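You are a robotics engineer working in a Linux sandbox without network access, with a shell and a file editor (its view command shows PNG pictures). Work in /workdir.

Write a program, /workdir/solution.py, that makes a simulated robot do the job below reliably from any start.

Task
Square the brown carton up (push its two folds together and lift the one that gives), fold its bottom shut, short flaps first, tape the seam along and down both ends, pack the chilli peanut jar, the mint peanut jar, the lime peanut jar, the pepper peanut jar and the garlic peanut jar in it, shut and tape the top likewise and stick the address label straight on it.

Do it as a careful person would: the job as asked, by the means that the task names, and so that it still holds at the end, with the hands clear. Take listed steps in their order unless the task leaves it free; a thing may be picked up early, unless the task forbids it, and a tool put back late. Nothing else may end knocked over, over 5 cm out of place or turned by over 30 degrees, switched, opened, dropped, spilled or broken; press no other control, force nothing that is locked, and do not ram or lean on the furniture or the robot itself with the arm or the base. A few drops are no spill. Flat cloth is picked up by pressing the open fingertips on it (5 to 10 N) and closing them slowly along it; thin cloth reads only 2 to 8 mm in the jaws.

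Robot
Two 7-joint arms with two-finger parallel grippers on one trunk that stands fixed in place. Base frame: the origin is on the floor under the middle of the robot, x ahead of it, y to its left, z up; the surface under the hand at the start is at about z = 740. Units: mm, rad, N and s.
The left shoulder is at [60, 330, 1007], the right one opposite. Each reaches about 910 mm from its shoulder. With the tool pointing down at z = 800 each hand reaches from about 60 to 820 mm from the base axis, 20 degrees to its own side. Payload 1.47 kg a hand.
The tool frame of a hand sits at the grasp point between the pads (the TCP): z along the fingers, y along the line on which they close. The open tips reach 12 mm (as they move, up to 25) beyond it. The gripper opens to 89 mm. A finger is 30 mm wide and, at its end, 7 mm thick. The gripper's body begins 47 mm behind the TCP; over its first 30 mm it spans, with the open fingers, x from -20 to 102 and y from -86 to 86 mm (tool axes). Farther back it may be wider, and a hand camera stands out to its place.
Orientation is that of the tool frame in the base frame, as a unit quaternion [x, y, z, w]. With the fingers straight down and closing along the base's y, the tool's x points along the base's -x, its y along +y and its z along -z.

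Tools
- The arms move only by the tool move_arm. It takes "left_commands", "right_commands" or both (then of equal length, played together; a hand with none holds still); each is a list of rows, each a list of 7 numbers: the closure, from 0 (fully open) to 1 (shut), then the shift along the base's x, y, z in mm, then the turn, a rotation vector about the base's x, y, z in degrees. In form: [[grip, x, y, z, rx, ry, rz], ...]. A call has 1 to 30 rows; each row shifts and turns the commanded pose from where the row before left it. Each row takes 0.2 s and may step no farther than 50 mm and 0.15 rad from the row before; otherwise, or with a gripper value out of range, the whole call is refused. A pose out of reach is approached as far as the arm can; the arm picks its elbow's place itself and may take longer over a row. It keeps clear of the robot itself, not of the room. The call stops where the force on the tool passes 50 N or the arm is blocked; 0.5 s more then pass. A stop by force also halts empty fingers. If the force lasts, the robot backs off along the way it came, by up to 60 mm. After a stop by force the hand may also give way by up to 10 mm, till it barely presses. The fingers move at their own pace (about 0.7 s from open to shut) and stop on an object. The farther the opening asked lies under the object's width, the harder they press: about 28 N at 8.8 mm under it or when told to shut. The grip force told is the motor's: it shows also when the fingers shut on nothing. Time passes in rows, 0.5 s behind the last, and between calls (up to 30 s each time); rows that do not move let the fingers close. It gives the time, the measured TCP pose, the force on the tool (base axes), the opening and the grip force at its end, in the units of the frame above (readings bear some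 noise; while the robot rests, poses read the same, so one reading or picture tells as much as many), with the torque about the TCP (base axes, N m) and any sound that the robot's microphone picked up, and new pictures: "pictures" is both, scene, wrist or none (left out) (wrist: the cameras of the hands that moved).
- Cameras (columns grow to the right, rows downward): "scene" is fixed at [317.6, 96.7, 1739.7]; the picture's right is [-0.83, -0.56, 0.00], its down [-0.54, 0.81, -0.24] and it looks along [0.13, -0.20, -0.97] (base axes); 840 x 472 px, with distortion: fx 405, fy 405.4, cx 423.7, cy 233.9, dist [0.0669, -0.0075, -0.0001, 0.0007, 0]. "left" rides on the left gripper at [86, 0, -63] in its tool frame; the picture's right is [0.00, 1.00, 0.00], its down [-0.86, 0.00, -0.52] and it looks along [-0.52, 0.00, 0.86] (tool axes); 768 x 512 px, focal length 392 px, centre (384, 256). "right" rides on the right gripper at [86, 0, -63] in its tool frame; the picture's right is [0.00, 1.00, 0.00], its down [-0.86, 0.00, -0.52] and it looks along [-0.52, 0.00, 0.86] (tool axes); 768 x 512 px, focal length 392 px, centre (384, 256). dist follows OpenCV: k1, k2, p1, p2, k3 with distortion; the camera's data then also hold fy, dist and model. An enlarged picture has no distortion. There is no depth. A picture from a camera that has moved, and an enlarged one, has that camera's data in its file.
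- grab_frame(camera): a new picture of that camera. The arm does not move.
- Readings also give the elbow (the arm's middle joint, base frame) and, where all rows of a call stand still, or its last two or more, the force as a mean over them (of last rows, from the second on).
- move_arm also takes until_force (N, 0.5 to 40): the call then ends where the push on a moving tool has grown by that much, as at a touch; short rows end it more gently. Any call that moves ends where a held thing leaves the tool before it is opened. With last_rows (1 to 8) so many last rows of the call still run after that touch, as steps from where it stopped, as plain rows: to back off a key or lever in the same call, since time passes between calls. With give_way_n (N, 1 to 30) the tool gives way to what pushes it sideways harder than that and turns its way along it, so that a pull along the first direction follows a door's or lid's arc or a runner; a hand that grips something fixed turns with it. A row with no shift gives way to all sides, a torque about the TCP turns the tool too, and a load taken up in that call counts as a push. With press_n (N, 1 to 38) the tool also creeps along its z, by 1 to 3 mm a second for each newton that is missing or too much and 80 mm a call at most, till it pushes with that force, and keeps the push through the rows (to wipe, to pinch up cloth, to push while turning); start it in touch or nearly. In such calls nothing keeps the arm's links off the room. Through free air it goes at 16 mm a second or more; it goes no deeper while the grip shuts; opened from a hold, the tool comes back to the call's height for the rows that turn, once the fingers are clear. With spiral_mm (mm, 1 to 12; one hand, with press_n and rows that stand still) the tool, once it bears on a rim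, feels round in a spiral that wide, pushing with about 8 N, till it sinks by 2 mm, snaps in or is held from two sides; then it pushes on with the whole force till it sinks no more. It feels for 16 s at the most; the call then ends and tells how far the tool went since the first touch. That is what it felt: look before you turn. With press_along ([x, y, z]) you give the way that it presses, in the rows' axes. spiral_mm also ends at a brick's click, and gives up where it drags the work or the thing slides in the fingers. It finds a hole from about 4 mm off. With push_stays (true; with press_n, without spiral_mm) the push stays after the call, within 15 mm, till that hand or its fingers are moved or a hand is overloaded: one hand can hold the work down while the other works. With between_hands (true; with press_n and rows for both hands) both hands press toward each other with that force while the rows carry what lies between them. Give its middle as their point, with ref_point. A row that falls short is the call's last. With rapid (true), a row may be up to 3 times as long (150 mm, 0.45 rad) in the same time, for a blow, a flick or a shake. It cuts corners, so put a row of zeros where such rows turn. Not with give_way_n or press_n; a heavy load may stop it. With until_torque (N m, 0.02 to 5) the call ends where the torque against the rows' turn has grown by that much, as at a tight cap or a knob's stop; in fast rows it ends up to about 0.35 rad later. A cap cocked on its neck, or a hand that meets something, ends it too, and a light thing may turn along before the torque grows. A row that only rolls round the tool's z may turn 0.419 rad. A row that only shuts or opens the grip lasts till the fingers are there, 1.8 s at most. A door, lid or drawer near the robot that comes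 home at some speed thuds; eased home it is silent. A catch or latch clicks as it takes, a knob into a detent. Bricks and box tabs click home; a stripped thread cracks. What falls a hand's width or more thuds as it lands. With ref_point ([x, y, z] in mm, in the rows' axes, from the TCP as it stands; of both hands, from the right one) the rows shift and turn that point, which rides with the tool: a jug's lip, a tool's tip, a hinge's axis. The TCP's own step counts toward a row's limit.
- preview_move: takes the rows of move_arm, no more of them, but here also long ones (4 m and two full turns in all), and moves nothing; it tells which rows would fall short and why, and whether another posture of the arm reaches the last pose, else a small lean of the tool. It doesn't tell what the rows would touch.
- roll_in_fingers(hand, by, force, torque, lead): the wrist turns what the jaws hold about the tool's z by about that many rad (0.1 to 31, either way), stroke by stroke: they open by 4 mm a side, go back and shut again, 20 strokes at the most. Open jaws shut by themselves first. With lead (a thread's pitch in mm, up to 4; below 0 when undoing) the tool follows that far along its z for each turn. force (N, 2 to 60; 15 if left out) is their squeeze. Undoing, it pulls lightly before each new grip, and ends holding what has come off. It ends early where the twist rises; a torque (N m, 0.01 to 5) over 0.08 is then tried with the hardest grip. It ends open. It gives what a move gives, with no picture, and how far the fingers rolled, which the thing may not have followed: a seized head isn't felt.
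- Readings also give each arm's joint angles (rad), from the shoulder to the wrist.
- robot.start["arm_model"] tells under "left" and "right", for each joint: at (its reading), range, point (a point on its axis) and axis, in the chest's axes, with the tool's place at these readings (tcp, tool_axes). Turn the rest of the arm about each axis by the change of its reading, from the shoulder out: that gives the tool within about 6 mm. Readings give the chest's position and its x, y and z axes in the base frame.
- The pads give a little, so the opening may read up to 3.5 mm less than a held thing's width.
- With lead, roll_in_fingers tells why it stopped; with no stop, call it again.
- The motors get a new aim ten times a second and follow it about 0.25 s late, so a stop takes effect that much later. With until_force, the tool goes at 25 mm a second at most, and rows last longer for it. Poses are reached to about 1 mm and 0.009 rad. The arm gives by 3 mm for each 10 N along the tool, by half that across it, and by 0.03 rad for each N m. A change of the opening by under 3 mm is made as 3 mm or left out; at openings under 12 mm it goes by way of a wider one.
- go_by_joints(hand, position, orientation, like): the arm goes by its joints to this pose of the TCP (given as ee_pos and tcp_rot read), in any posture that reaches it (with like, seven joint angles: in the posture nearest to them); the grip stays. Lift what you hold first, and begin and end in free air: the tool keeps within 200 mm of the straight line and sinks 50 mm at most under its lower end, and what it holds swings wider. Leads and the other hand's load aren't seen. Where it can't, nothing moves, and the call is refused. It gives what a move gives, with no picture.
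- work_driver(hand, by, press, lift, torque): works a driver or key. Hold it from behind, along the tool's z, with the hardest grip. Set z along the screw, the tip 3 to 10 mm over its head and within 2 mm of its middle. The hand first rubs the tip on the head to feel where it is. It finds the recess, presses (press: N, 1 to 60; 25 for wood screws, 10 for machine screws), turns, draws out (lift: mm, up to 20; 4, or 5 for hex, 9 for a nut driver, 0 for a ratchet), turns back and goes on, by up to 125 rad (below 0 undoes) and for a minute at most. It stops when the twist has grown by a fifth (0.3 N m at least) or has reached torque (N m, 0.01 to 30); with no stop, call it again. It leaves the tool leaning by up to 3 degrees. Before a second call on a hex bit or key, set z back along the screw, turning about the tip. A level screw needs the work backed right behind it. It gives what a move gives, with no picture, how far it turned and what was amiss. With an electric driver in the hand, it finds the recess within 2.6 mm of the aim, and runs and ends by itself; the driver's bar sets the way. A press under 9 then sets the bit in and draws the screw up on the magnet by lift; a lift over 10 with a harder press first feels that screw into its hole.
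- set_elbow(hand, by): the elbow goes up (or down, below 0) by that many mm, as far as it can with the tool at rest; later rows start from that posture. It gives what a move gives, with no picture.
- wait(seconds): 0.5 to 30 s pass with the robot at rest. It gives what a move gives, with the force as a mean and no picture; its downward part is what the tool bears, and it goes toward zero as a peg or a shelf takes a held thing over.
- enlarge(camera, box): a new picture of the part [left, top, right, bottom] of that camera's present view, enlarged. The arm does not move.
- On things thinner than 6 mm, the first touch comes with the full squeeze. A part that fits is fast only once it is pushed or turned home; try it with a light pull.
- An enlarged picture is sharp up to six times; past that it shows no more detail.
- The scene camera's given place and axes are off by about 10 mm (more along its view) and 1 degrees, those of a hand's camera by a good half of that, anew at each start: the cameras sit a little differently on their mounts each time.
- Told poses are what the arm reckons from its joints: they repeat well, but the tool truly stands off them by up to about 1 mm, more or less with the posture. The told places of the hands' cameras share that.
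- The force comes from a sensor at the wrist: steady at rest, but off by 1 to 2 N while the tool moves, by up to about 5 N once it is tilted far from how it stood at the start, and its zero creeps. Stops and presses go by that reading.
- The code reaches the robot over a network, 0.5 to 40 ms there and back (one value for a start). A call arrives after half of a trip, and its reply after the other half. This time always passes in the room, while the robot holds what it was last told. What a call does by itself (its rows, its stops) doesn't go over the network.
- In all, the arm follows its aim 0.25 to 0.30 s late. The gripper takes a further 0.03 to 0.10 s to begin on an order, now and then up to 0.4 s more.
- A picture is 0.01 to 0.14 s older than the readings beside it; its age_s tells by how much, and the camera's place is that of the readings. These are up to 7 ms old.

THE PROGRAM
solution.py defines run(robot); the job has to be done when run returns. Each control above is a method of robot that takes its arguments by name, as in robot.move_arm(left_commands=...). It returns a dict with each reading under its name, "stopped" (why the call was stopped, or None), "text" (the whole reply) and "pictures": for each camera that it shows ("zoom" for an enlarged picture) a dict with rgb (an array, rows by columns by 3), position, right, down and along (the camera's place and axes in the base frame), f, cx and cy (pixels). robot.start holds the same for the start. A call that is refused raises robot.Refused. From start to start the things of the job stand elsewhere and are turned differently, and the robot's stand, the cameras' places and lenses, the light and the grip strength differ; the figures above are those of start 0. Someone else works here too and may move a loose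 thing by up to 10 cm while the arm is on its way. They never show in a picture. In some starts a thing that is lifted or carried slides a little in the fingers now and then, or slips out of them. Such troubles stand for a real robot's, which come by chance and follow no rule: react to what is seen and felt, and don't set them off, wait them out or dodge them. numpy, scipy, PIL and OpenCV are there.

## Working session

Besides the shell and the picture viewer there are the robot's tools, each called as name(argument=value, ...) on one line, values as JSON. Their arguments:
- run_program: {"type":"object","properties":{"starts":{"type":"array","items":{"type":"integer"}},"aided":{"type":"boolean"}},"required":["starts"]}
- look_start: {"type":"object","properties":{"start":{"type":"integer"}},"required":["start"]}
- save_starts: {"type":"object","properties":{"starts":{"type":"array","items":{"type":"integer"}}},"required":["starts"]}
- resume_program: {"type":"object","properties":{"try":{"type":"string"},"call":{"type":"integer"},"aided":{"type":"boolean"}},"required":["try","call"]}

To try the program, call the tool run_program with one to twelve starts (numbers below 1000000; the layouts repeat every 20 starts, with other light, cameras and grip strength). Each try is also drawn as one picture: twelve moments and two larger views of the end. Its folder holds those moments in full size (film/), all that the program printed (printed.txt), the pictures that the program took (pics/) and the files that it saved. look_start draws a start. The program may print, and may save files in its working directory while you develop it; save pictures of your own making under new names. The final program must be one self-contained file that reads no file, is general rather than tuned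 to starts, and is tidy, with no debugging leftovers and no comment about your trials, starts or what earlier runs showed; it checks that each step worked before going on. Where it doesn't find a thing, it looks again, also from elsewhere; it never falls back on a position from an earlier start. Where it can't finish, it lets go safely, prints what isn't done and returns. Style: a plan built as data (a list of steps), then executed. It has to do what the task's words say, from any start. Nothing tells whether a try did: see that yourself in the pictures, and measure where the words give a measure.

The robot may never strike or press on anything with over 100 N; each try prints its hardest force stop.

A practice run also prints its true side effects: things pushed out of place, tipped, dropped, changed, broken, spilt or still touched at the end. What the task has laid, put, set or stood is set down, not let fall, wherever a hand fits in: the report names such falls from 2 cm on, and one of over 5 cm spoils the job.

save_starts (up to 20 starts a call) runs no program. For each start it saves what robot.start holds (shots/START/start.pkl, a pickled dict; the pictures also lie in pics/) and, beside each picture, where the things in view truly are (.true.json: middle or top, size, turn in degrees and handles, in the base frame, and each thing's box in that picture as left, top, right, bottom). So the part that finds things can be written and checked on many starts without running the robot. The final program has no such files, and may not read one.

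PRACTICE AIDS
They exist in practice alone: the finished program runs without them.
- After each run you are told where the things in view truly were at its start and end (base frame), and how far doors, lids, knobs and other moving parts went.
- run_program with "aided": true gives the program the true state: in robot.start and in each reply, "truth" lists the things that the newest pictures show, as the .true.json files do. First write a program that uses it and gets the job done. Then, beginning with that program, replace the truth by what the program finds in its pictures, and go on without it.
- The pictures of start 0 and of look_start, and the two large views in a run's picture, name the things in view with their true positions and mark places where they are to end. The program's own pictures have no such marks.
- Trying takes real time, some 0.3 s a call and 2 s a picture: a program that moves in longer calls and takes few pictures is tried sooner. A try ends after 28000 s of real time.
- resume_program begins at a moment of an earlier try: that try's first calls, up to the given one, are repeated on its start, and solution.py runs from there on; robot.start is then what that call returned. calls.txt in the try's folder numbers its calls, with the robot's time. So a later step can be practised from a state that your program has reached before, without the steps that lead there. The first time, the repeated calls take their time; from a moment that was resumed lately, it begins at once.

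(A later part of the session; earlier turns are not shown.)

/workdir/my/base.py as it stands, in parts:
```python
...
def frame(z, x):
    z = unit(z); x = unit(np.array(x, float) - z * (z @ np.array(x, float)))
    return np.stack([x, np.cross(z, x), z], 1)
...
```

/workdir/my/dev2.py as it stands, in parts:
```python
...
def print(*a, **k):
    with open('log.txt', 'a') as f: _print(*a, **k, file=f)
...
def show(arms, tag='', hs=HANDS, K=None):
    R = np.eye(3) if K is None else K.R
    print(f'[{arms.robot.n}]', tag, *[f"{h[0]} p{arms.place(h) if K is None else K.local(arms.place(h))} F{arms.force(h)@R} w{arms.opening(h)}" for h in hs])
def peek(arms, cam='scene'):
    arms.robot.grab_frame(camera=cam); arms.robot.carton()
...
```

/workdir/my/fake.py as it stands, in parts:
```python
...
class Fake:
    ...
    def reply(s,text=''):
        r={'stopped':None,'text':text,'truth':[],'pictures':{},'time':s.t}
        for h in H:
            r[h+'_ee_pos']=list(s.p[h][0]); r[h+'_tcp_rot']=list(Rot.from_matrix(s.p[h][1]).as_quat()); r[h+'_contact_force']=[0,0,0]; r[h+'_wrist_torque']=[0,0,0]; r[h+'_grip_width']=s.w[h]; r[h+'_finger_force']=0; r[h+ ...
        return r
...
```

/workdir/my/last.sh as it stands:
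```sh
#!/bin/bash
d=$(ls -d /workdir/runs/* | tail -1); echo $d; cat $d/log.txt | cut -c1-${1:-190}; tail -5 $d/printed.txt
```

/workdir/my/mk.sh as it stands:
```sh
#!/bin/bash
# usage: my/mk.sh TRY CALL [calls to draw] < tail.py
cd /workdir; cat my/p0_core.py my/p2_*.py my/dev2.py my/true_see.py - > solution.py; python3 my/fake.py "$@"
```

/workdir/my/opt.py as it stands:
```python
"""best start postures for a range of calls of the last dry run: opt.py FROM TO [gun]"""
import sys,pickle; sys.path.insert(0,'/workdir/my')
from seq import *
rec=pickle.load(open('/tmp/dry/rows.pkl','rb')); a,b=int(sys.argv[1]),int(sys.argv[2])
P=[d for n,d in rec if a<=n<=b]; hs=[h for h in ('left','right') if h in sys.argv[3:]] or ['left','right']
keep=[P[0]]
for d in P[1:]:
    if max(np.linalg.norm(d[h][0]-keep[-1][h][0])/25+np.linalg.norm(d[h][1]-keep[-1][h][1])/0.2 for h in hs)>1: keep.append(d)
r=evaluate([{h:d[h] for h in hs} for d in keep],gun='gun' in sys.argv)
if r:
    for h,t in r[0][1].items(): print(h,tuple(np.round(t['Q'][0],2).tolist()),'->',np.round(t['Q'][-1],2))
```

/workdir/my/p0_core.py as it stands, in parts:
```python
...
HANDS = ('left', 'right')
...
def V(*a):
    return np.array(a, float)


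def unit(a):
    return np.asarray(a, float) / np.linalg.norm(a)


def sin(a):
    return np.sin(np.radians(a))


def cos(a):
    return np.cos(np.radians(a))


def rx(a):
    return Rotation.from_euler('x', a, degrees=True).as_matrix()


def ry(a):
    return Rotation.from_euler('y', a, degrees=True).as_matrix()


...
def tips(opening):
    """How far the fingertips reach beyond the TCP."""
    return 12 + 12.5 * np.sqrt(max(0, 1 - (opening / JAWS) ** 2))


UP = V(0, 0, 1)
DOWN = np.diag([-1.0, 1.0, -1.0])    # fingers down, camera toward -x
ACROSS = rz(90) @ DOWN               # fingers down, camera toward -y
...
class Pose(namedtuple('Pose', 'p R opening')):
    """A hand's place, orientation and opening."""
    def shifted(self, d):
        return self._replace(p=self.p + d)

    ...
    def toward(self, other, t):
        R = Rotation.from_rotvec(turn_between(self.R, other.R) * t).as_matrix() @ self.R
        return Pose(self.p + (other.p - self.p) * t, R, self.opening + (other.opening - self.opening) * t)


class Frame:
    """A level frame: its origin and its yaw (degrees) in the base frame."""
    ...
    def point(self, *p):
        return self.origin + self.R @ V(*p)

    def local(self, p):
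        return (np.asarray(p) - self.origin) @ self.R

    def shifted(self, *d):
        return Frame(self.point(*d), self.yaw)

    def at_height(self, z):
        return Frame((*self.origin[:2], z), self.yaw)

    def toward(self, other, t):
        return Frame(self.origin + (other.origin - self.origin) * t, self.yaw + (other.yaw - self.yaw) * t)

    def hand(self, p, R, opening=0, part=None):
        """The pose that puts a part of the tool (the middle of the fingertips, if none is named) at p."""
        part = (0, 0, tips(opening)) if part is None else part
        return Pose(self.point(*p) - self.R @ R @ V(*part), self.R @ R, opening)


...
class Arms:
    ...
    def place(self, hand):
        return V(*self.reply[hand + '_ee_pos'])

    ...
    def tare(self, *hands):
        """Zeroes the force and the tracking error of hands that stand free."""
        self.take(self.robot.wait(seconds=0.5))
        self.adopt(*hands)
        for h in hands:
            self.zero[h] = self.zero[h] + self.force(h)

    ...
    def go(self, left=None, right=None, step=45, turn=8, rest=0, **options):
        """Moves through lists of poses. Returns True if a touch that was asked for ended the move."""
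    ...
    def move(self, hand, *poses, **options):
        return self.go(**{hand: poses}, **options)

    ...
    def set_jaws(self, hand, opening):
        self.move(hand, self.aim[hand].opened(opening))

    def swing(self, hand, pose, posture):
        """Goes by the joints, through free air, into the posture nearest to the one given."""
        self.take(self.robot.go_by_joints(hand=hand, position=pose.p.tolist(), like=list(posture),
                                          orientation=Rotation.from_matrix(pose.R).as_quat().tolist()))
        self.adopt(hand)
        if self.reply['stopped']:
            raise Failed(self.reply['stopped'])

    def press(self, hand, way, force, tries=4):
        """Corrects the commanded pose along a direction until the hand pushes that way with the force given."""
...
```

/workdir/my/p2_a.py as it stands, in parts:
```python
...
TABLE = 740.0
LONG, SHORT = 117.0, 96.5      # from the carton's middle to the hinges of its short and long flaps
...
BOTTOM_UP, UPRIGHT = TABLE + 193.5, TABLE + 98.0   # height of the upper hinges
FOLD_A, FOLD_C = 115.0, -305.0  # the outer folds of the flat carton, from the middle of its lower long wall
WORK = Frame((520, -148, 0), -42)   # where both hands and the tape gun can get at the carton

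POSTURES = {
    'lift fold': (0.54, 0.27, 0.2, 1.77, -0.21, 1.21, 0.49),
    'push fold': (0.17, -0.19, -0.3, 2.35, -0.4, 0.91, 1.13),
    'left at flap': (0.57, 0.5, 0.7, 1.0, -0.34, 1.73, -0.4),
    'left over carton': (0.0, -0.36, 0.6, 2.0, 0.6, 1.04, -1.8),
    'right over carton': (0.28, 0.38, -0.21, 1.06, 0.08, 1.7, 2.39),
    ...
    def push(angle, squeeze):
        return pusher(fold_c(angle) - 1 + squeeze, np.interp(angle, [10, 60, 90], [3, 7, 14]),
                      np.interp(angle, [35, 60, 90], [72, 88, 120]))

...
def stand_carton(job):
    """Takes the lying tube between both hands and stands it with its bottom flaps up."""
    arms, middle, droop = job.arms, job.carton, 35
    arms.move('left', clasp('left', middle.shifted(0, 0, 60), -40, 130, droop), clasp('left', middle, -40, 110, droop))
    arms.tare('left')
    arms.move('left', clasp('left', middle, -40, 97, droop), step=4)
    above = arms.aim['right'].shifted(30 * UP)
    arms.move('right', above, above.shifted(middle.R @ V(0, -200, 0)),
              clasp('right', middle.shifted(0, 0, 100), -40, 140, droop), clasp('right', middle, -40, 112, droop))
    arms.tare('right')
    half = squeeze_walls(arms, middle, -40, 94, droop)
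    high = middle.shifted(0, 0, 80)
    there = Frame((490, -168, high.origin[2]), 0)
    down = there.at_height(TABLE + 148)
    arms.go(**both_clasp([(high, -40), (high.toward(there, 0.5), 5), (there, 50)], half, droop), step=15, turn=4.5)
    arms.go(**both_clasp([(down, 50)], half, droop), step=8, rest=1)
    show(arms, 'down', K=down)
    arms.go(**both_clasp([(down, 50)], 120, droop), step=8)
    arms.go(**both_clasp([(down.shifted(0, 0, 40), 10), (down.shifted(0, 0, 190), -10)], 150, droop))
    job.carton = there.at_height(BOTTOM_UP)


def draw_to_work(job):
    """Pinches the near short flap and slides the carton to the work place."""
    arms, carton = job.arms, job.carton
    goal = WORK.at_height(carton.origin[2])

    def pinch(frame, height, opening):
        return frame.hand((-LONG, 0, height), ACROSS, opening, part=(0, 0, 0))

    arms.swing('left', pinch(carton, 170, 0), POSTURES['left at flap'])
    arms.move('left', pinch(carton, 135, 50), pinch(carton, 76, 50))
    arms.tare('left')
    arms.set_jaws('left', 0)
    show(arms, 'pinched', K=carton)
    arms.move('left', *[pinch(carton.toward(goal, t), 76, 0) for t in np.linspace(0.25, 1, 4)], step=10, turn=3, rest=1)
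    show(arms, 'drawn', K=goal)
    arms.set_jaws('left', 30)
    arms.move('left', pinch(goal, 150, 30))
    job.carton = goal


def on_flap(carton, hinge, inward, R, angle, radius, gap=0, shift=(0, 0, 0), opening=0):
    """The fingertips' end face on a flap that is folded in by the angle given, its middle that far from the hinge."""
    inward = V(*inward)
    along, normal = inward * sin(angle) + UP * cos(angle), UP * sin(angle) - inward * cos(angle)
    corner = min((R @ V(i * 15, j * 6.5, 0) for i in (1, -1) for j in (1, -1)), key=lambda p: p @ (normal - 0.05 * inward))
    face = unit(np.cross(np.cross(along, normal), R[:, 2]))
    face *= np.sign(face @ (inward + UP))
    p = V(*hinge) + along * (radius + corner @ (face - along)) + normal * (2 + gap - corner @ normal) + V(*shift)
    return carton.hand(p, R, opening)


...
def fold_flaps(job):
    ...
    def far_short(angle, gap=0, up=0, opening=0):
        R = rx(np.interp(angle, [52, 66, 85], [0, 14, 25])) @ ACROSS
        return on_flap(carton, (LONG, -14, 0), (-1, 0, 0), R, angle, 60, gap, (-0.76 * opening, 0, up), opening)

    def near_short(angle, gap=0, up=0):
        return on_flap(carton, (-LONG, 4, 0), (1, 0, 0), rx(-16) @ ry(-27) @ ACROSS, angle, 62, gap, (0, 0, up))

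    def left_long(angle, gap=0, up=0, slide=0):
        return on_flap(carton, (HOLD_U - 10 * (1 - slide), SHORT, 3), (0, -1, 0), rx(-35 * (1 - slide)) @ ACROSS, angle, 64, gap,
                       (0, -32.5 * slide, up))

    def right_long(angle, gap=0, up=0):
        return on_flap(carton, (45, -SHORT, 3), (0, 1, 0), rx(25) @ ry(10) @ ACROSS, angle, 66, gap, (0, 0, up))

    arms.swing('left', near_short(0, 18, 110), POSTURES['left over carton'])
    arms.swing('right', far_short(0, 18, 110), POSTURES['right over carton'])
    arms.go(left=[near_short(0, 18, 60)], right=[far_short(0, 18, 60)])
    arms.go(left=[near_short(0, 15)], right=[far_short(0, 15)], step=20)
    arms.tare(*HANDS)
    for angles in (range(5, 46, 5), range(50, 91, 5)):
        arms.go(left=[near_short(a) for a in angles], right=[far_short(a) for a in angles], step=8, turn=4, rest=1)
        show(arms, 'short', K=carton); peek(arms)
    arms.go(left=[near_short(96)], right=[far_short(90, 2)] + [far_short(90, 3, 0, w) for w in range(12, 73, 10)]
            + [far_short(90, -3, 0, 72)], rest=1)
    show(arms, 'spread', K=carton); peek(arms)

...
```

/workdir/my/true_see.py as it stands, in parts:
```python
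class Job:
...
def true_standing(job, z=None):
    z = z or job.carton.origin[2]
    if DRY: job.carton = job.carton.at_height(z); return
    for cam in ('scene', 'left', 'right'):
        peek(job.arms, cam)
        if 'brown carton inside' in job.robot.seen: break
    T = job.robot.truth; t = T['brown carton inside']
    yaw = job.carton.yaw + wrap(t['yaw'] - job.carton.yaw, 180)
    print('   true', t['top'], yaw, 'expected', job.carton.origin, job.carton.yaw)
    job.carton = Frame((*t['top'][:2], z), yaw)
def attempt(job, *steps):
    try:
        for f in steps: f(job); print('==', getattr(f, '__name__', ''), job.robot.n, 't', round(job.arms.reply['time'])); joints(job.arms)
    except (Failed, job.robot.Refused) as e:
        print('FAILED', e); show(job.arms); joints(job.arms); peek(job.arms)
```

View /workdir/runs/040_start15/film.png

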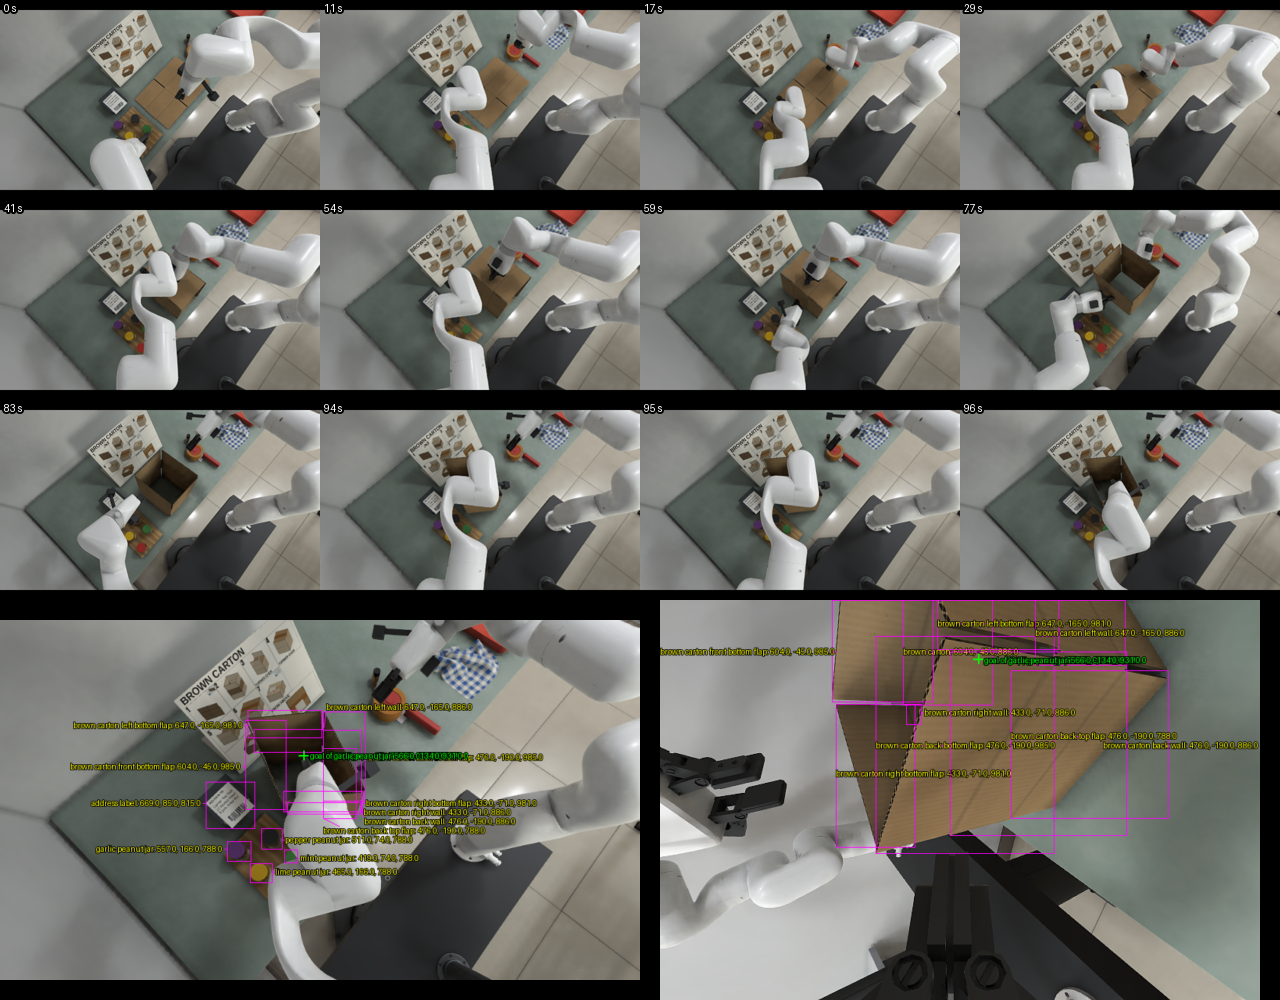

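```bash
cd /workdir; python3 - <<'E'
s=open('my/p2_a.py').read()
a=s.index('def draw_to_work'); b=s.index('def on_flap')
s=s[:a]+'''def carry_to_work(job):
    """Pinches both short flaps, which squares the carton, and takes it to the work place."""
    arms, carton = job.arms, job.carton
    goal = WORK.at_height(carton.origin[2])

    def pinch(*stations):
        return {h: [frame.hand((s * LONG, 0, height), ACROSS, opening, part=(0, 0, 0)) for frame, height, opening in stations]
                for h, s in zip(HANDS, (-1, 1))}

    for h, (pose,) in pinch((carton, 150, 0)).items():
        arms.swing(h, pose, POSTURES[h + ' at flap'])
    arms.go(**pinch((carton, 130, 56), (carton, 76, 56)), step=20)
    arms.tare(*HANDS)
    arms.go(**pinch((carton, 76, 0)))
    show(arms, 'pinched', K=carton)
    arms.go(**pinch(*[(carton.toward(goal, t), 82, 0) for t in np.linspace(0, 1, 5)], (goal, 76, 0)), step=10, turn=3, rest=1)
    show(arms, 'drawn', K=goal)
    arms.go(**pinch((goal, 76, 30)))
    arms.go(**pinch((goal, 140, 30)))
    job.carton = goal


'''+s[b:]
s=s.replace("(490, -168, high","(475, -168, high")
s=s.replace("    'left over carton'","    'right at flap': (0.0, 0.3, -0.2, 1.2, 0.1, 1.7, 1.6),\n    'left over carton'")
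s=s.replace("""    arms.swing('left', near_short(0, 18, 110), POSTURES['left over carton'])
    arms.swing('right', far_short(0, 18, 110), POSTURES['right over carton'])
    arms.go(left=[near_short(0, 18, 60)], right=[far_short(0, 18, 60)])
""","""    arms.go(left=[near_short(0, 18, 65)], right=[far_short(0, 18, 65)])
""")
open('my/p2_a.py','w').write(s)
s=open('my/true_see.py').read()
s=s.replace("""        if 'brown carton inside' in job.robot.seen: break
    T = job.robot.truth; t = T['brown carton inside']
""","""        if 'brown carton inside' in job.robot.seen and 'brown carton back wall' in job.robot.seen: break
    T = job.robot.truth; t = dict(T['brown carton inside']); t['top'] = (V(*T['brown carton']['centre']) + V(*T['brown carton back wall']['centre'])) / 2
""")
open('my/true_see.py','w').write(s)
E
my/mk.sh 15 0 <<'EOF' | tail -22
def run(robot):
    job=Job(robot)
    attempt(job,true_flat,open_carton,stand_carton,true_standing,carry_to_work,true_standing,fold_flaps)
EOF
python3 my/opt.py 43 73
```

```text
call 40: left jars 2.0 link 7 row 3
call 43 swing right: pair -48
call 44: pair -12.0 links (5, 3) row 0
call 46: pair -4.0 links (5, 3) row 0
call 47: pair -5.0 links (5, 3) row 0
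call 57: pair 6.0 links (8, 8) row 8
call 59: pair 23.0 links (8, 8) row 0
== true_flat 0 t 0
   q [0.46, -0.47, 0.03, 2.02, 0.01, 1.59, -2.66] [1.13, -0.46, -0.43, 1.97, -0.19, 1.6, -2.41]
== open_carton 31 t 47
   q [0.52, 0.24, 0.19, 1.77, -0.08, 1.16, 0.74] [-0.18, -0.17, 0.29, 2.22, 0.68, 1.11, 1.36]
== stand_carton 41 t 70
   q [0.17, -0.19, 0.22, 2.18, 1.16, 0.95, -0.34] [-0.26, -0.09, -0.24, 2.02, 0.86, 1.66, -0.72]
== true_standing 41 t 70
   q [0.17, -0.19, 0.22, 2.18, 1.16, 0.95, -0.34] [-0.26, -0.09, -0.24, 2.02, 0.86, 1.66, -0.72]
== carry_to_work 49 t 84
   q [0.16, 0.33, 0.82, 1.42, -0.24, 1.49, -1.33] [0.3, 0.29, -0.14, 1.37, 0.04, 1.48, 2.47]
== true_standing 49 t 84
   q [0.16, 0.33, 0.82, 1.42, -0.24, 1.49, -1.33] [0.3, 0.29, -0.14, 1.37, 0.04, 1.48, 2.47]
== fold_flaps 71 t 118
   q [0.34, 0.55, 0.63, 1.5, -0.34, 1.2, -1.29] [0.27, -0.33, -0.4, 2.03, 0.34, 1.32, 2.08]
dry ok 71 calls 118 s {'left': array([ 0.3,  0.6,  0.6,  1.5, -0.3,  1.2, -1.3]), 'right': array([ 0.3, -0.3, -0.4,  2. ,  0.3,  1.3,  2.1])}
score -21 | l lim 0.25 j4 self 84 ('wall', 53, 3) q0 [ 0.5  0.5  0.7  1.2 -0.3  1.6 -0.4] | r lim 0.44 j7 self 91 ('mast', 195, 2) q0 [-0.3  0.4  0.7  1.3 -0.2  1.5  2. ] | pair (-14, 5, 3, 0) 67
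left (0.53, 0.48, 0.74, 1.18, -0.32, 1.59, -0.36) -> [ 0.3   0.57  0.68  1.49 -0.37  1.21 -1.27]
right (-0.26, 0.36, 0.72, 1.34, -0.23, 1.53, 2.01) -> [-0.47 -0.3   0.21  2.02  0.54  1.41  1.92]
```

```bash
cd /workdir; python3 - <<'E'
s=open('my/p2_a.py').read()
s=s.replace("""        return {h: [frame.hand((s * LONG, 0, height), ACROSS, opening, part=(0, 0, 0)) for frame, height, opening in stations]
                for h, s in zip(HANDS, (-1, 1))}""","""        return {h: [frame.hand((u, 0, height), rx(lean) @ ACROSS, opening, part=(0, 0, 0)) for frame, height, opening in stations]
                for h, u, lean in (('left', -LONG, -22), ('right', LONG, 8))}""")
s=s.replace("(475, -168, high.origin[2]), 0)","(480, -175, high.origin[2]), -14)")
open('my/p2_a.py','w').write(s)
E
my/mk.sh 15 0 <<'EOF' | tail -22
def run(robot):
    job=Job(robot)
    attempt(job,true_flat,open_carton,stand_carton,true_standing,carry_to_work,true_standing,fold_flaps)
EOF
python3 my/opt.py 43 73
```

```text
call 19: right gun -7.0 link 7 row 3
call 20: right gun -21.0 link 7 row 0; pair -12.0 links (7, 8) row 11
call 22: pair -11.0 links (7, 8) row 0
call 23: pair -4.0 links (7, 8) row 0
call 24: pair 17.0 links (8, 8) row 0
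call 57: pair 6.0 links (8, 8) row 8
call 59: pair 23.0 links (8, 8) row 0
== true_flat 0 t 0
   q [0.46, -0.47, 0.03, 2.02, 0.01, 1.59, -2.66] [1.13, -0.46, -0.43, 1.97, -0.19, 1.6, -2.41]
== open_carton 31 t 47
   q [0.52, 0.24, 0.19, 1.77, -0.08, 1.16, 0.74] [-0.18, -0.17, 0.29, 2.22, 0.68, 1.11, 1.36]
== stand_carton 41 t 70
   q [0.12, 0.11, 0.21, 1.83, 1.03, 1.19, -0.42] [-0.27, -0.38, -0.26, 2.3, 0.87, 1.46, -0.57]
== true_standing 41 t 70
   q [0.12, 0.11, 0.21, 1.83, 1.03, 1.19, -0.42] [-0.27, -0.38, -0.26, 2.3, 0.87, 1.46, -0.57]
== carry_to_work 49 t 83
   q [-0.06, 0.34, 0.89, 1.49, 0.13, 1.41, -1.53] [0.26, 0.18, -0.12, 1.55, 0.12, 1.31, 2.42]
== true_standing 49 t 83
   q [-0.06, 0.34, 0.89, 1.49, 0.13, 1.41, -1.53] [0.26, 0.18, -0.12, 1.55, 0.12, 1.31, 2.42]
== fold_flaps 71 t 118
   q [0.24, 0.6, 0.77, 1.49, -0.43, 1.23, -1.23] [0.26, -0.33, -0.39, 2.03, 0.34, 1.32, 2.08]
dry ok 71 calls 118 s {'left': array([ 0.2,  0.6,  0.8,  1.5, -0.4,  1.2, -1.2]), 'right': array([ 0.3, -0.3, -0.4,  2. ,  0.3,  1.3,  2.1])}
score 28 | l lim 0.25 j4 self 84 ('wall', 42, 3) q0 [ 0.1  0.2  0.9  1.7  0.2  1.1 -0.9] | r lim 0.51 j7 self 92 ('mast', 185, 1) q0 [-0.   0.2  0.2  1.5  0.1  1.4  2. ] | pair (19, 8, 8, 24) 65
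left (0.07, 0.16, 0.88, 1.68, 0.19, 1.12, -0.94) -> [ 0.22  0.61  0.79  1.49 -0.45  1.23 -1.23]
right (-0.02, 0.2, 0.22, 1.48, 0.08, 1.4, 2.01) -> [-0.05 -0.3  -0.14  2.03  0.43  1.36  2.  ]
```

```bash
cd /workdir; python3 - <<'E'
s=open('my/p2_a.py').read()
s=s.replace("(480, -175, high.origin[2]), -14)","(490, -170, high.origin[2]), -18)")
s=s.replace("(0.57, 0.5, 0.7, 1.0, -0.34, 1.73, -0.4)","(0.2, 0.12, 0.7, 1.68, 0.25, 1.12, -1.0)").replace("(0.0, 0.3, -0.2, 1.2, 0.1, 1.7, 1.6)","(0.05, 0.2, 0.1, 1.48, 0.08, 1.4, 2.05)")
open('my/p2_a.py','w').write(s)
E
my/mk.sh 15 0 <<'EOF' | tail -18 | grep -v '^   q\|^=='
def run(robot):
    job=Job(robot)
    attempt(job,true_flat,open_carton,stand_carton,true_standing,carry_to_work,true_standing,fold_flaps)
EOF
```

```text
call 24: pair 17.0 links (8, 8) row 0
call 57: pair 6.0 links (8, 8) row 8
call 59: pair 23.0 links (8, 8) row 0
dry ok 71 calls 118 s {'left': array([ 0.4,  0.5,  0.5,  1.5, -0.3,  1.2, -1.3]), 'right': array([ 0.1, -0.3, -0.2,  2. ,  0.4,  1.4,  2. ])}
```

run_program(starts=[15], aided=true)

```text
start 15: the program ran to its end; ended at 133 s after 72 calls; force stops 0; side effects: carton back bottom is still touched; carton front bottom is still touched; picture: runs/041_start15/film.png
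truly, at the start (base frame, mm): brown carton middle [475.0, -125.0, 742.0], turned -90.0 degrees; chilli peanut jar middle [373.0, 166.0, 788.0], turned -99.0 degrees; brown carton inside top [430.0, -125.0, 838.0], turned -90.0 degrees; mint peanut jar middle [419.0, 74.0, 788.0], turned -90.0 degrees; lime peanut jar middle [465.0, 166.0, 788.0], turned -81.0 degrees; pepper peanut jar middle [511.0, 74.0, 788.0], turned -99.0 degrees; garlic peanut jar middle [557.0, 166.0, 788.0], turned -90.0 degrees; address label middle [669.0, 85.0, 815.0], turned -90.0 degrees; brown carton left bottom flap middle [380.0, -105.0, 749.0], turned to 0.0 degrees (shut 90.0, open 0.0); brown carton front bottom flap middle [376.0, -125.0, 742.0], turned to 0.0 degrees (shut 90.0, open 0.0); brown carton left wall middle [475.0, -105.0, 749.0], turned to 2.0 degrees (shut 90.0, open 0.0); jar board middle [465.0, 120.0, 745.0], turned -90.0 degrees; brown carton back bottom flap middle [376.0, -315.0, 752.0], turned to 0.0 degrees (shut 90.0, open 0.0); brown carton back wall middle [475.0, -315.0, 752.0], turned to 178.0 degrees (shut 90.0, open 0.0); brown carton left top flap middle [570.0, -105.0, 749.0], turned to 0.0 degrees (shut 90.0, open 0.0); brown carton front top flap middle [574.0, -125.0, 742.0], turned to 0.0 degrees (shut 90.0, open 0.0)
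truly, at the end (base frame, mm): brown carton middle [589.0, -83.0, 886.0], turned 136.0 degrees; chilli peanut jar middle [373.0, 166.0, 788.0], turned -99.0 degrees; brown carton inside top [522.0, -153.0, 931.0], turned 136.0 degrees; mint peanut jar middle [419.0, 74.0, 788.0], turned -90.0 degrees; lime peanut jar middle [465.0, 166.0, 788.0], turned -81.0 degrees; pepper peanut jar middle [511.0, 74.0, 788.0], turned -99.0 degrees; garlic peanut jar middle [557.0, 166.0, 788.0], turned -90.0 degrees; address label middle [669.0, 85.0, 815.0], turned -90.0 degrees; brown carton right bottom flap middle [469.0, -104.0, 933.0], turned to 90.0 degrees (shut 90.0, open 0.0); brown carton back bottom flap middle [483.0, -183.0, 937.0], turned to 90.2 degrees (shut 90.0, open 0.0); brown carton front bottom flap middle [556.0, -118.0, 937.0], turned to 90.2 degrees (shut 90.0, open 0.0); brown carton right wall middle [436.0, -69.0, 886.0], turned to 88.0 degrees (shut 90.0, open 0.0); brown carton back wall middle [450.0, -217.0, 886.0], turned to 92.0 degrees (shut 90.0, open 0.0); brown carton left bottom flap middle [570.0, -197.0, 933.0], turned to 90.0 degrees (shut 90.0, open 0.0); brown carton right top flap middle [436.0, -69.0, 792.0], turned to 0.3 degrees (shut 90.0, open 0.0); brown carton left wall middle [603.0, -232.0, 886.0], turned to 88.0 degrees (shut 90.0, open 0.0)
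truly, parts that move: brown carton left bottom flap turns from 90 (shut) to 0 (open) degrees: 0 at the start, 0 to 90 on the way, 90 at the end; brown carton front bottom flap turns from 90 (shut) to 0 (open) degrees: 0 at the start, -4.5 to 90.2 on the way, 90.2 at the end; brown carton left wall turns from 90 (shut) to 0 (open) degrees: 2 at the start, 2 to 128.1 on the way, 88 at the end; brown carton back bottom flap turns from 90 (shut) to 0 (open) degrees: 0 at the start, -4.1 to 90.3 on the way, 90.2 at the end; brown carton back wall turns from 90 (shut) to 0 (open) degrees: 178 at the start, 51.9 to 178 on the way, 92 at the end; brown carton left top flap turns from 90 (shut) to 0 (open) degrees: 0 at the start, 0 to 0.2 on the way, 0.2 at the end; brown carton front top flap turns from 90 (shut) to 0 (open) degrees: 0 at the start, 0 to 0 on the way, 0 at the end; brown carton back top flap turns from 90 (shut) to 0 (open) degrees: 0 at the start, 0 to 4.1 on the way, 4.1 at the end
```

```bash
cd /workdir; my/last.sh 220 | tail -42 | grep -v '^   q'
```

```text
== true_flat 0 t 0
[7] squeeze 7.0 l p[  1.1 118.4  26.7] F[-2.1  9.9  4.2] w0.0 r p[  -0.7 -312.    32. ] F[ -0.5 -10.8   1.7] w0.0
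[8] squeeze 11.0 l p[  1.3 118.2  26.7] F[-3.  15.8  7. ] w0.0 r p[  -1.  -311.7   32.1] F[  0.2 -16.4   0.9] w0.0
[9] squeeze 12.1 l p[  1.5 118.3  26.7] F[-2.8 16.   7. ] w0.0 r p[  -1.3 -311.7   32.1] F[  0.6 -18.1   0.8] w0.0
[10] squeeze 13.1 l p[  1.6 118.2  26.8] F[-3.9 18.2  8. ] w0.0 r p[  -1.4 -311.6   32.1] F[ -0.  -19.2   1.1] w0.0
[19] along -2.1 l p[  0.8  28.9 257.1] F[0.4 1.3 6.2] w0.0 r p[   0.4 -193.2   28.8] F[-0.4 -0.1  3.7] w0.0
   [22 move_arm] stopped in row 5 (right hand): touch
== open_carton 31 t 56
[37] half 94.0 l p[ -5.2 120.7   6.1] F[-1.   4.8  1.5] w0.0 r p[  -4.9 -120.7    6.8] F[-0.1 -4.8 -0.8] w0.0
[38] half 92.9 l p[ -4.8 120.5   6.1] F[-1.   6.2  2.1] w0.0 r p[  -4.5 -120.4    6.9] F[-0.2 -6.1 -1.2] w0.0
[40] down l p[  8.1 121.7   6.2] F[-0.2  9.1  0.9] w0.0 r p[   7.7 -119.1    5.5] F[-0.4 -7.7 -0.2] w0.0
== stand_carton 42 t 83
   [43] carton [521, -78, 886] yaw 165 tilt 90 in [496, -171, 931]  Bb=0 Fb=-0 Lb=0 Rb=0 Bt=0 Bw=93 Lw=87 Rw=87
   true [ 491. -170.  886.] -15.0 expected [ 490.  -170.   933.5] -18
== true_standing 43 t 83
[48] pinched l p[-116.6   -0.1   75.6] F[-0.1 -0.2  0. ] w3.6 r p[116.9   0.2  75.8] F[0.2 0.3 0.2] w3.6
[49] drawn l p[-116.8    0.9   76.2] F[-0.7 -0.1  0.9] w3.6 r p[117.    0.2  78.1] F[-0.7 -0.2  3. ] w3.6
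== carry_to_work 51 t 98
   [52] carton [584, -77, 886] yaw 139 tilt 90 in [520, -149, 931]  Bb=0 Fb=-0 Lb=0 Rb=-0 Rt=0 Bw=91 Lw=89 Rw=89
   true [ 519.  -148.5  886. ] -41.0 expected [ 520.  -148.   933.5] -42
== true_standing 52 t 98
[56] short l p[-88.7  10.5  72.2] F[-5.1 -0.1  2.7] w0.0 r p[ 80.1 -14.1  75.4] F[5.1 0.8 1.9] w0.0
   [57] carton [593, -85, 886] yaw 135 tilt 90 in [524, -153, 931]  Bb=-2 Fb=-2 Lb=40 Rb=41 Rt=0 Bw=95 Lw=85 Rw=85
[58] short l p[-66.4  12.8  38.6] F[-0.7  2.5  9.5] w0.0 r p[ 58.5 -23.6  40.6] F[ 0.3 -2.6 13.4] w0.0
   [59] carton [594, -83, 886] yaw 134 tilt 90 in [524, -150, 931]  Bb=-4 Fb=-4 Lb=79 Rb=78 Rt=0 Bw=93 Lw=87 Rw=87
[60] spread l p[-66.7  10.1  28. ] F[1.2 0.1 3.2] w0.0 r p[  2.3 -21.4  25.4] F[ 2.6 -0.1  4.3] w72.3
   [61] carton [590, -84, 886] yaw 133 tilt 90 in [520, -150, 931]  Bb=-2 Fb=-1 Lb=89 Rb=90 Rt=0 Bw=92 Lw=88 Rw=88
[63] left long l p[-71.7  52.   45.9] F[-2.7  4.   5.3] w0.0 r p[  1.3 -22.6  24.9] F[ 0.4 -2.3  5.2] w72.3
   [64] carton [585, -87, 886] yaw 134 tilt 90 in [515, -154, 931]  Bb=-1 Fb=75 Lb=90 Rb=90 Bt=4 Bw=92 Lw=88 Rw=88
[66] right long l p[-69.9  51.1  33.5] F[-0.   3.7  8.6] w0.0 r p[ 50.1 -42.3  38.4] F[ 1.4 -2.5  5.6] w0.0
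   [67] carton [589, -83, 886] yaw 136 tilt 90 in [522, -153, 931]  Bb=85 Fb=90 Lb=90 Rb=90 Rt=0 Bw=92 Lw=88 Rw=88
[70] held l p[-62.3  -1.5  29.2] F[-8.   2.6 15.6] w0.0 r p[ 50.2 -41.3  33.4] F[ 1.3 -0.7  6.3] w0.0
[71] right off l p[-62.2  -2.1  29.3] F[-8.9  1.7 17.2] w0.0 r p[  79.1 -151.5  173.6] F[0.1 0.3 0.4] w0.0
   [72] carton [589, -83, 886] yaw 136 tilt 90 in [522, -153, 931]  Bb=90 Fb=90 Lb=90 Rb=90 Rt=0 Bw=92 Lw=88 Rw=88
== fold_flaps 72 t 133
```

```bash
cd /workdir; sed -n '/^def run/,$p' runs/037_start15/solution.py; cut -c1-150 runs/037_start15/log.txt | tail -32; cut -c1-200 runs/039_start15/log.txt | grep -v carton | head -12
```

```text
def run(robot):
    robot=Log(robot)
    b = Bot(robot)
    b.grip={'left':0.505,'right':1}
    b.cmd['left']=(b.cmd['left'][0]+V(0,0,-5),b.cmd['left'][1])
    def look(c='scene'): robot.grab_frame(camera=c); robot.carton()
    K=Box((457,-100,933.5),14)
    def G(x,z,t,y=0): return gun_at(K.c+K.R@V(x,y,z),K.R@GT(t))
    def GF(x,z,t,fu,fz):
        X=GT(t); l=X@(ROL-GP); l[1]=0; n=unit(np.cross(l,V(0,1,0))); F=V(fu,0,fz); d=1.5*(F@n)*n+0.55*F
        return G(x-d[0],z-d[2],t)
    f0=V(0.6,0.7,-3.0)
    def sh(tag): print(tag,'F',K.R.T@(b.force('right')-f0),'T',np.round(100*K.R.T@(b.torque('right'))),'w',b.last['right_grip_width'],'left',b.force('left'))
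    try:
        p,R=b.cmd['left']; e=p+R@V(15,0,23); Q=K.R@ry(-12)@K.R.T
        ok(b.go(left=[(e+Q@(p-e),Q@R)],turn=0.05,hold=1)); sh('lean')
        ok(b.go(right=[GF(130.6,-10,0,5,0),GF(130.6,5,3,5,0)],left=[(None,None)],step=4,turn=0.03)); sh('up')
        for a in (22,45,67,90):
            f=np.interp(a,[0,45,90],[5,5.5,8])
            ok(b.go(right=[GF(118.6+12*cosd(a),5+12*sind(a),3+a/9,f*cosd(a),f*sind(a))],step=4,turn=0.03)); sh(a)
        for x in (100,70,45):
            ok(b.go(right=[GF(x,17,11,0,8)],step=6)); sh(x)
        look(); look('right')
        p=b.cmd['left'][0]
        ok(b.go(left=[(p+V(0,0,12),None)],step=4,hold=2)); sh('left up'); look()
        Rl=rx(-30)@DOWN
        ok(b.go(left=[(p+V(0,0,25),None),K.at((-20,65,35),Rl,(0,0,24.5),0),K.at((-20,65,0),Rl,(0,-6.5,24.5),0)],step=10,hold=2)); sh('left aside'); look()
        for x,t in ((0,15),(-50,20),(-100,25),(-118,30)):
            ok(b.go(right=[GF(x,17,t,0,7)],step=8,turn=0.04)); sh(x)
        look(); look('right'); look('left')
    except RuntimeError: b.show('STOP'); look()
lean F [ 5.1 -0.3  0.5] T [-16. -81.   9.] w 22.5 left [-1.   0.  14.4]
up F [ 6.9 -0.6  2.1] T [ -17. -104.   12.] w 22.8 left [-0.9  0.  13.8]
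   [3 move_arm] heard: rip
22 F [ 5.7 -0.5  2. ] T [-14. -83.  13.] w 22.8 left [-0.4  0.7 14.2]
45 F [ 3.9 -0.4  5.5] T [-14. -54.   8.] w 22.5 left [ 1.1  0.3 13.8]
67 F [ 0.8 -0.2  7.7] T [-9. 13. 11.] w 21.9 left [ 1.4  0.4 13.5]
90 F [ 1.  -0.5  8.4] T [-15.  -2.   8.] w 21.9 left [ 0.7  1.  14.2]
   [7 move_arm] heard: rip
100 F [ 0.9 -0.2  8. ] T [-14.   1.   7.] w 21.9 left [ 0.9  0.6 13.9]
   [8 move_arm] heard: rip
70 F [ 1.2 -0.5  8. ] T [-11.   4.  12.] w 21.9 left [ 1.   0.5 13.7]
   [9 move_arm] heard: rip
45 F [ 0.9 -0.6  8.5] T [-15.   1.   7.] w 21.9 left [ 0.9  0.5 14.1]
   carton [436.0, -4.0, 886.0] yaw -166.0 tilt 90 inside [459.0, -98.0, 931.0] yaw -166.0  Bb=90 Fb=90 Lb=90 Rb=90 Rt=0 Bw=92 Rw=88 | gun [518.0, -83.
   carton [436.0, -4.0, 886.0] yaw -166.0 tilt 90 inside [459.0, -98.0, 931.0] yaw -166.0  Bb=90 Fb=90 Lb=90 Rb=90 Rt=0 Bw=92 Rw=88 | gun [518.0, -83.
   [12 move_arm] stopped in row 5 (left hand): the held thing left the tool; the commanded pose is now the measured one
STOP l p[ 391.  -106.1  964.7] F[ 0.  -0.2  1. ] T[13.  1.  3.] w43.5 r p[ 489.   -80.7 1153.6] F[ 0.7  0.  -0.6] T[-17.  15.   7.] w21.9
   carton [435.0, -1.0, 886.0] yaw -166.0 tilt 90 inside [458.0, -95.0, 931.0] yaw -166.0  Bb=90 Fb=90 Lb=90 Rb=90 Rt=0 Bw=92 Rw=88 | gun [517.0, -82.
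above r p[ 456.1 -551.5  785.7] F[-0.3 -0.3 -0.1] T[ 4. -4.  2.] w52.8
at gun r p[ 456.1 -551.6  770.4] F[ 0.1 -0.3 -0.1] T[4. 1. 4.] w52.8
gripped r p[ 456.1 -551.5  770.4] F[-0.2 -0.4 -0.2] T[ 11. -10.   3.] w21.9
   alpha 24.0 g [45.1  0.7  1.4] twist 0.2 force 27.7
15 r p[ 456.1 -551.6  785. ] F[ 0.  -0.4 -3.5] T[-7. 15.  1.] w21.9
   alpha 28.5 g [44.3 -0.4 -0.3] twist -0.4 force 27.5
40 r p[ 456.5 -552.1  810.1] F[-0.3 -0.5 -3.4] T[-6. 16.  1.] w21.9
   alpha 37.4 g [41.2  0.1 -2.7] twist 0.4 force 27.8
100 r p[ 456.4 -552.   869.4] F[-0.1 -0.5 -4.2] T[-3. 29.  3.] w21.9
   alpha 37.5 g [41.3 -0.9 -3. ] twist -0.3 force 28.2
rolled r p[ 457.  -452.  1000.2] F[ 0.9 -0.2 -2.1] T[-33.  44.  14.] w21.9
   alpha 37.7 g [40.7 -0.8 -2.5] twist -0.6 force 27.7
```

```bash
cd /workdir; cat > my/p2_b.py <<'EOF'
# ---------------------------------------------------------------- the tape gun
# The gun's own axes, from its handle: x toward the head, y toward the roll, z up as it lies.

ROLLER, ROLLER_RADIUS = V(235.5, -33.5, 0), 12.0
GUN_TAKEN = V(45, 0, 1), ry(-24) @ DOWN        # the TCP on the lying gun
GUN_HELD = V(41.3, -0.3, -3), ry(-37.3) @ DOWN  # and once the gun has settled against the hand
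END_WALL, LID = 118.6, 5.0                      # the outer faces, from the carton's middle and its upper hinges
LEG = 66.0


def gun_axes(tilt):
    """The gun upright over the seam; with a positive tilt its head points toward the far end."""
    return np.stack([V(sin(tilt), 0, -cos(tilt)), V(cos(tilt), 0, sin(tilt)), V(0, -1, 0)], 1)


def roller_at(carton, u, z, tilt, push=(0, 0), longer=0):
    """The pose that has the roller at u, z over the seam while the carton bears on it with the force given."""
    G = gun_axes(tilt)
    lever = G @ (ROLLER + V(longer, 0, 0) - GUN_HELD[0])
    force, soft = V(push[0], 0, push[1]), unit(np.cross(lever, V(0, 1, 0)))
    give = 1.5 * (force @ soft) * soft + 0.55 * force
    return Pose(carton.point(*(V(u, 0, z) - give - lever)), carton.R @ G @ GUN_HELD[1], 0)


def take_gun(job):
    arms, gun = job.arms, job.gun

    def grasp(up, opening):
        return gun.hand(GUN_TAKEN[0] + up * UP, GUN_TAKEN[1], opening, part=(0, 0, 0))

    arms.swing('right', grasp(200, 0), POSTURES['over gun'])
    arms.move('right', grasp(80, 54), grasp(15, 54))
    arms.tare('right')
    arms.move('right', grasp(0, 54), step=5)
    arms.set_jaws('right', 0)
    arms.move('right', grasp(60, 0), step=8, rest=2)
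    arms.holds['right'] = 'tape gun'
    show(arms, 'gun', ['right'])
    arms.move('right', grasp(200, 0), *gun_way(job.carton), step=25, turn=5.5)


def gun_way(carton):
    """The stations at which the gun is turned from lying to upright."""
    return [roller_at(carton, 200, 330 + TABLE - carton.origin[2], -10), roller_at(carton, 190, 40, -36)]


def tape_seam(job):
    """Runs one strip up the far end, along the seam and down the near end, and cuts it."""
    arms, carton = job.arms, job.carton
    wall, top = END_WALL + ROLLER_RADIUS, LID + ROLLER_RADIUS
    off = V(0, 0)

    def at(u, z, tilt, push=(0, 0)):
        return roller_at(carton, u + off[0], z + off[1], tilt, push)

    def roll(*stations, step=6):
        arms.move('right', *[at(*s) for s in stations], step=step, turn=2.5, rest=1)
        show(arms, str(stations[-1]), K=carton)
        return arms.force('right') @ carton.R

    arms.press('left', -UP, 18)
    arms.move('right', at(wall + 14, LID - LEG, -38), step=20, turn=5)
    arms.tare('right')
    arms.move('right', at(wall - 10, LID - LEG, -38), step=3, until_force=2.5)
    show(arms, 'touch', K=carton)
    print(carton.local(arms.place('right')) - carton.local(at(wall, LID - LEG, -38, (2.5, 0)).p))
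    roll((wall, LID - LEG, -38, (6, 0)), step=3); peek(arms)
    roll((wall, -30, -38, (6, 0)), step=4)
    roll((wall, LID, -35, (6, 0)), step=4)
    for a in (22, 45, 67, 90):
        force = np.interp(a, [0, 45, 90], [6, 6, 7])
        roll((END_WALL + ROLLER_RADIUS * cos(a), LID + ROLLER_RADIUS * sin(a), np.interp(a, [0, 90], [-35, 0]), (force * cos(a), force * sin(a))), step=4)
    for u in (90, 60, 30):
        roll((u, top, 0, (0, 7)))
    peek(arms); peek(arms, 'left')
    brace = lambda z: carton.hand((-40, 66, z), rx(-42) @ ACROSS, part=(-15, 0, tips(0)))
    arms.move('left', arms.aim['left'].shifted(20 * UP), brace(25), brace(8), step=15)
    arms.tare('left')
    arms.move('left', brace(-4), step=4, rest=2)
    arms.press('left', -UP, 18)
    for u, tilt in ((0, 0), (-40, 5), (-80, 15), (-END_WALL, 25)):
        roll((u, top, tilt, (0, 7)))
    peek(arms); peek(arms, 'left')
    for a in (112, 135, 158, 180):
        force = np.interp(a, [90, 135, 180], [7, 6, 5.5])
        roll((-END_WALL + ROLLER_RADIUS * cos(a), LID + ROLLER_RADIUS * sin(a), np.interp(a, [90, 180], [25, 72]), (force * cos(a), force * sin(a))), step=4)
    roll((-wall, -30, 75, (-5.5, 0)), step=4)
    roll((-wall, LID - LEG, 75, (-5.5, 0)), step=4); peek(arms); peek(arms, 'left')


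def cut_tape(job):
    arms, carton = job.arms, job.carton
    wall = END_WALL + ROLLER_RADIUS
    for u, tilt, f in ((0, 60, 4), (0, 50, 3.5), (0, 42, 3), (-1, 37, 3), (-3, 33, 3), (-15, 33, 0), (-40, 33, 0)):
        arms.move('right', roller_at(carton, -wall + u, LID - LEG, tilt, (-f, 0)), step=4, turn=2.5, rest=1)
        show(arms, f'cut {u} {tilt}', K=carton)
    peek(arms); peek(arms, 'left')

EOF
sed -i "s/    'left over carton'.*/    'over gun': (-0.6, -0.3, 0.0, 2.3, 0.8, 0.7, 1.5),/; /'right over carton'/d" my/p2_a.py
cat >> my/true_see.py <<'EOF'
def true_gun(job):
    job.gun = Frame((411, -552, 769), 0)
def held(job, z, left=None):
    job.carton = WORK.at_height(z); true_standing(job)
    if left: job.arms.zero['left'] = V(*job.arms.reply['left_contact_force']) - V(0, 0, left)
EOF
my/mk.sh 041_start15 72 <<'EOF'
def run(robot):
    job=Job(robot); held(job,BOTTOM_UP,17)
    attempt(job,true_gun,take_gun,tape_seam,cut_tape)
EOF
tail -4 runs/041_start15/calls.txt
```

```text
69 129.3 s move_arm
70 130.5 s move_arm
71 132.9 s move_arm
72 132.9 s grab_frameTraceback (most recent call last):
  File "/workdir/my/fake.py", line 67, in <module>
    f=Fake(state(sys.argv[1],int(sys.argv[2]))); g['FAKE']=f; g['run'](f); pickle.dump(f.rec,open('/tmp/dry/rows.pkl','wb')); print(*[l for l in open('log.txt') if l.startswith(('==','FAIL','   q'))],sep='',end=''); print('dry ok',f.n,'calls',round(f.t),'s',{h:np.round(f.q[h],2) for h in H})
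  File "/workdir/my/fake.py", line 15, in __init__
    s.start=dict(st,text=''); s.q={h:np.array(st[h+'_joint angles']) for h in H}
                                              ~~^^^^^^^^^^^^^^^^^^^
KeyError: 'left_joint angles'
```

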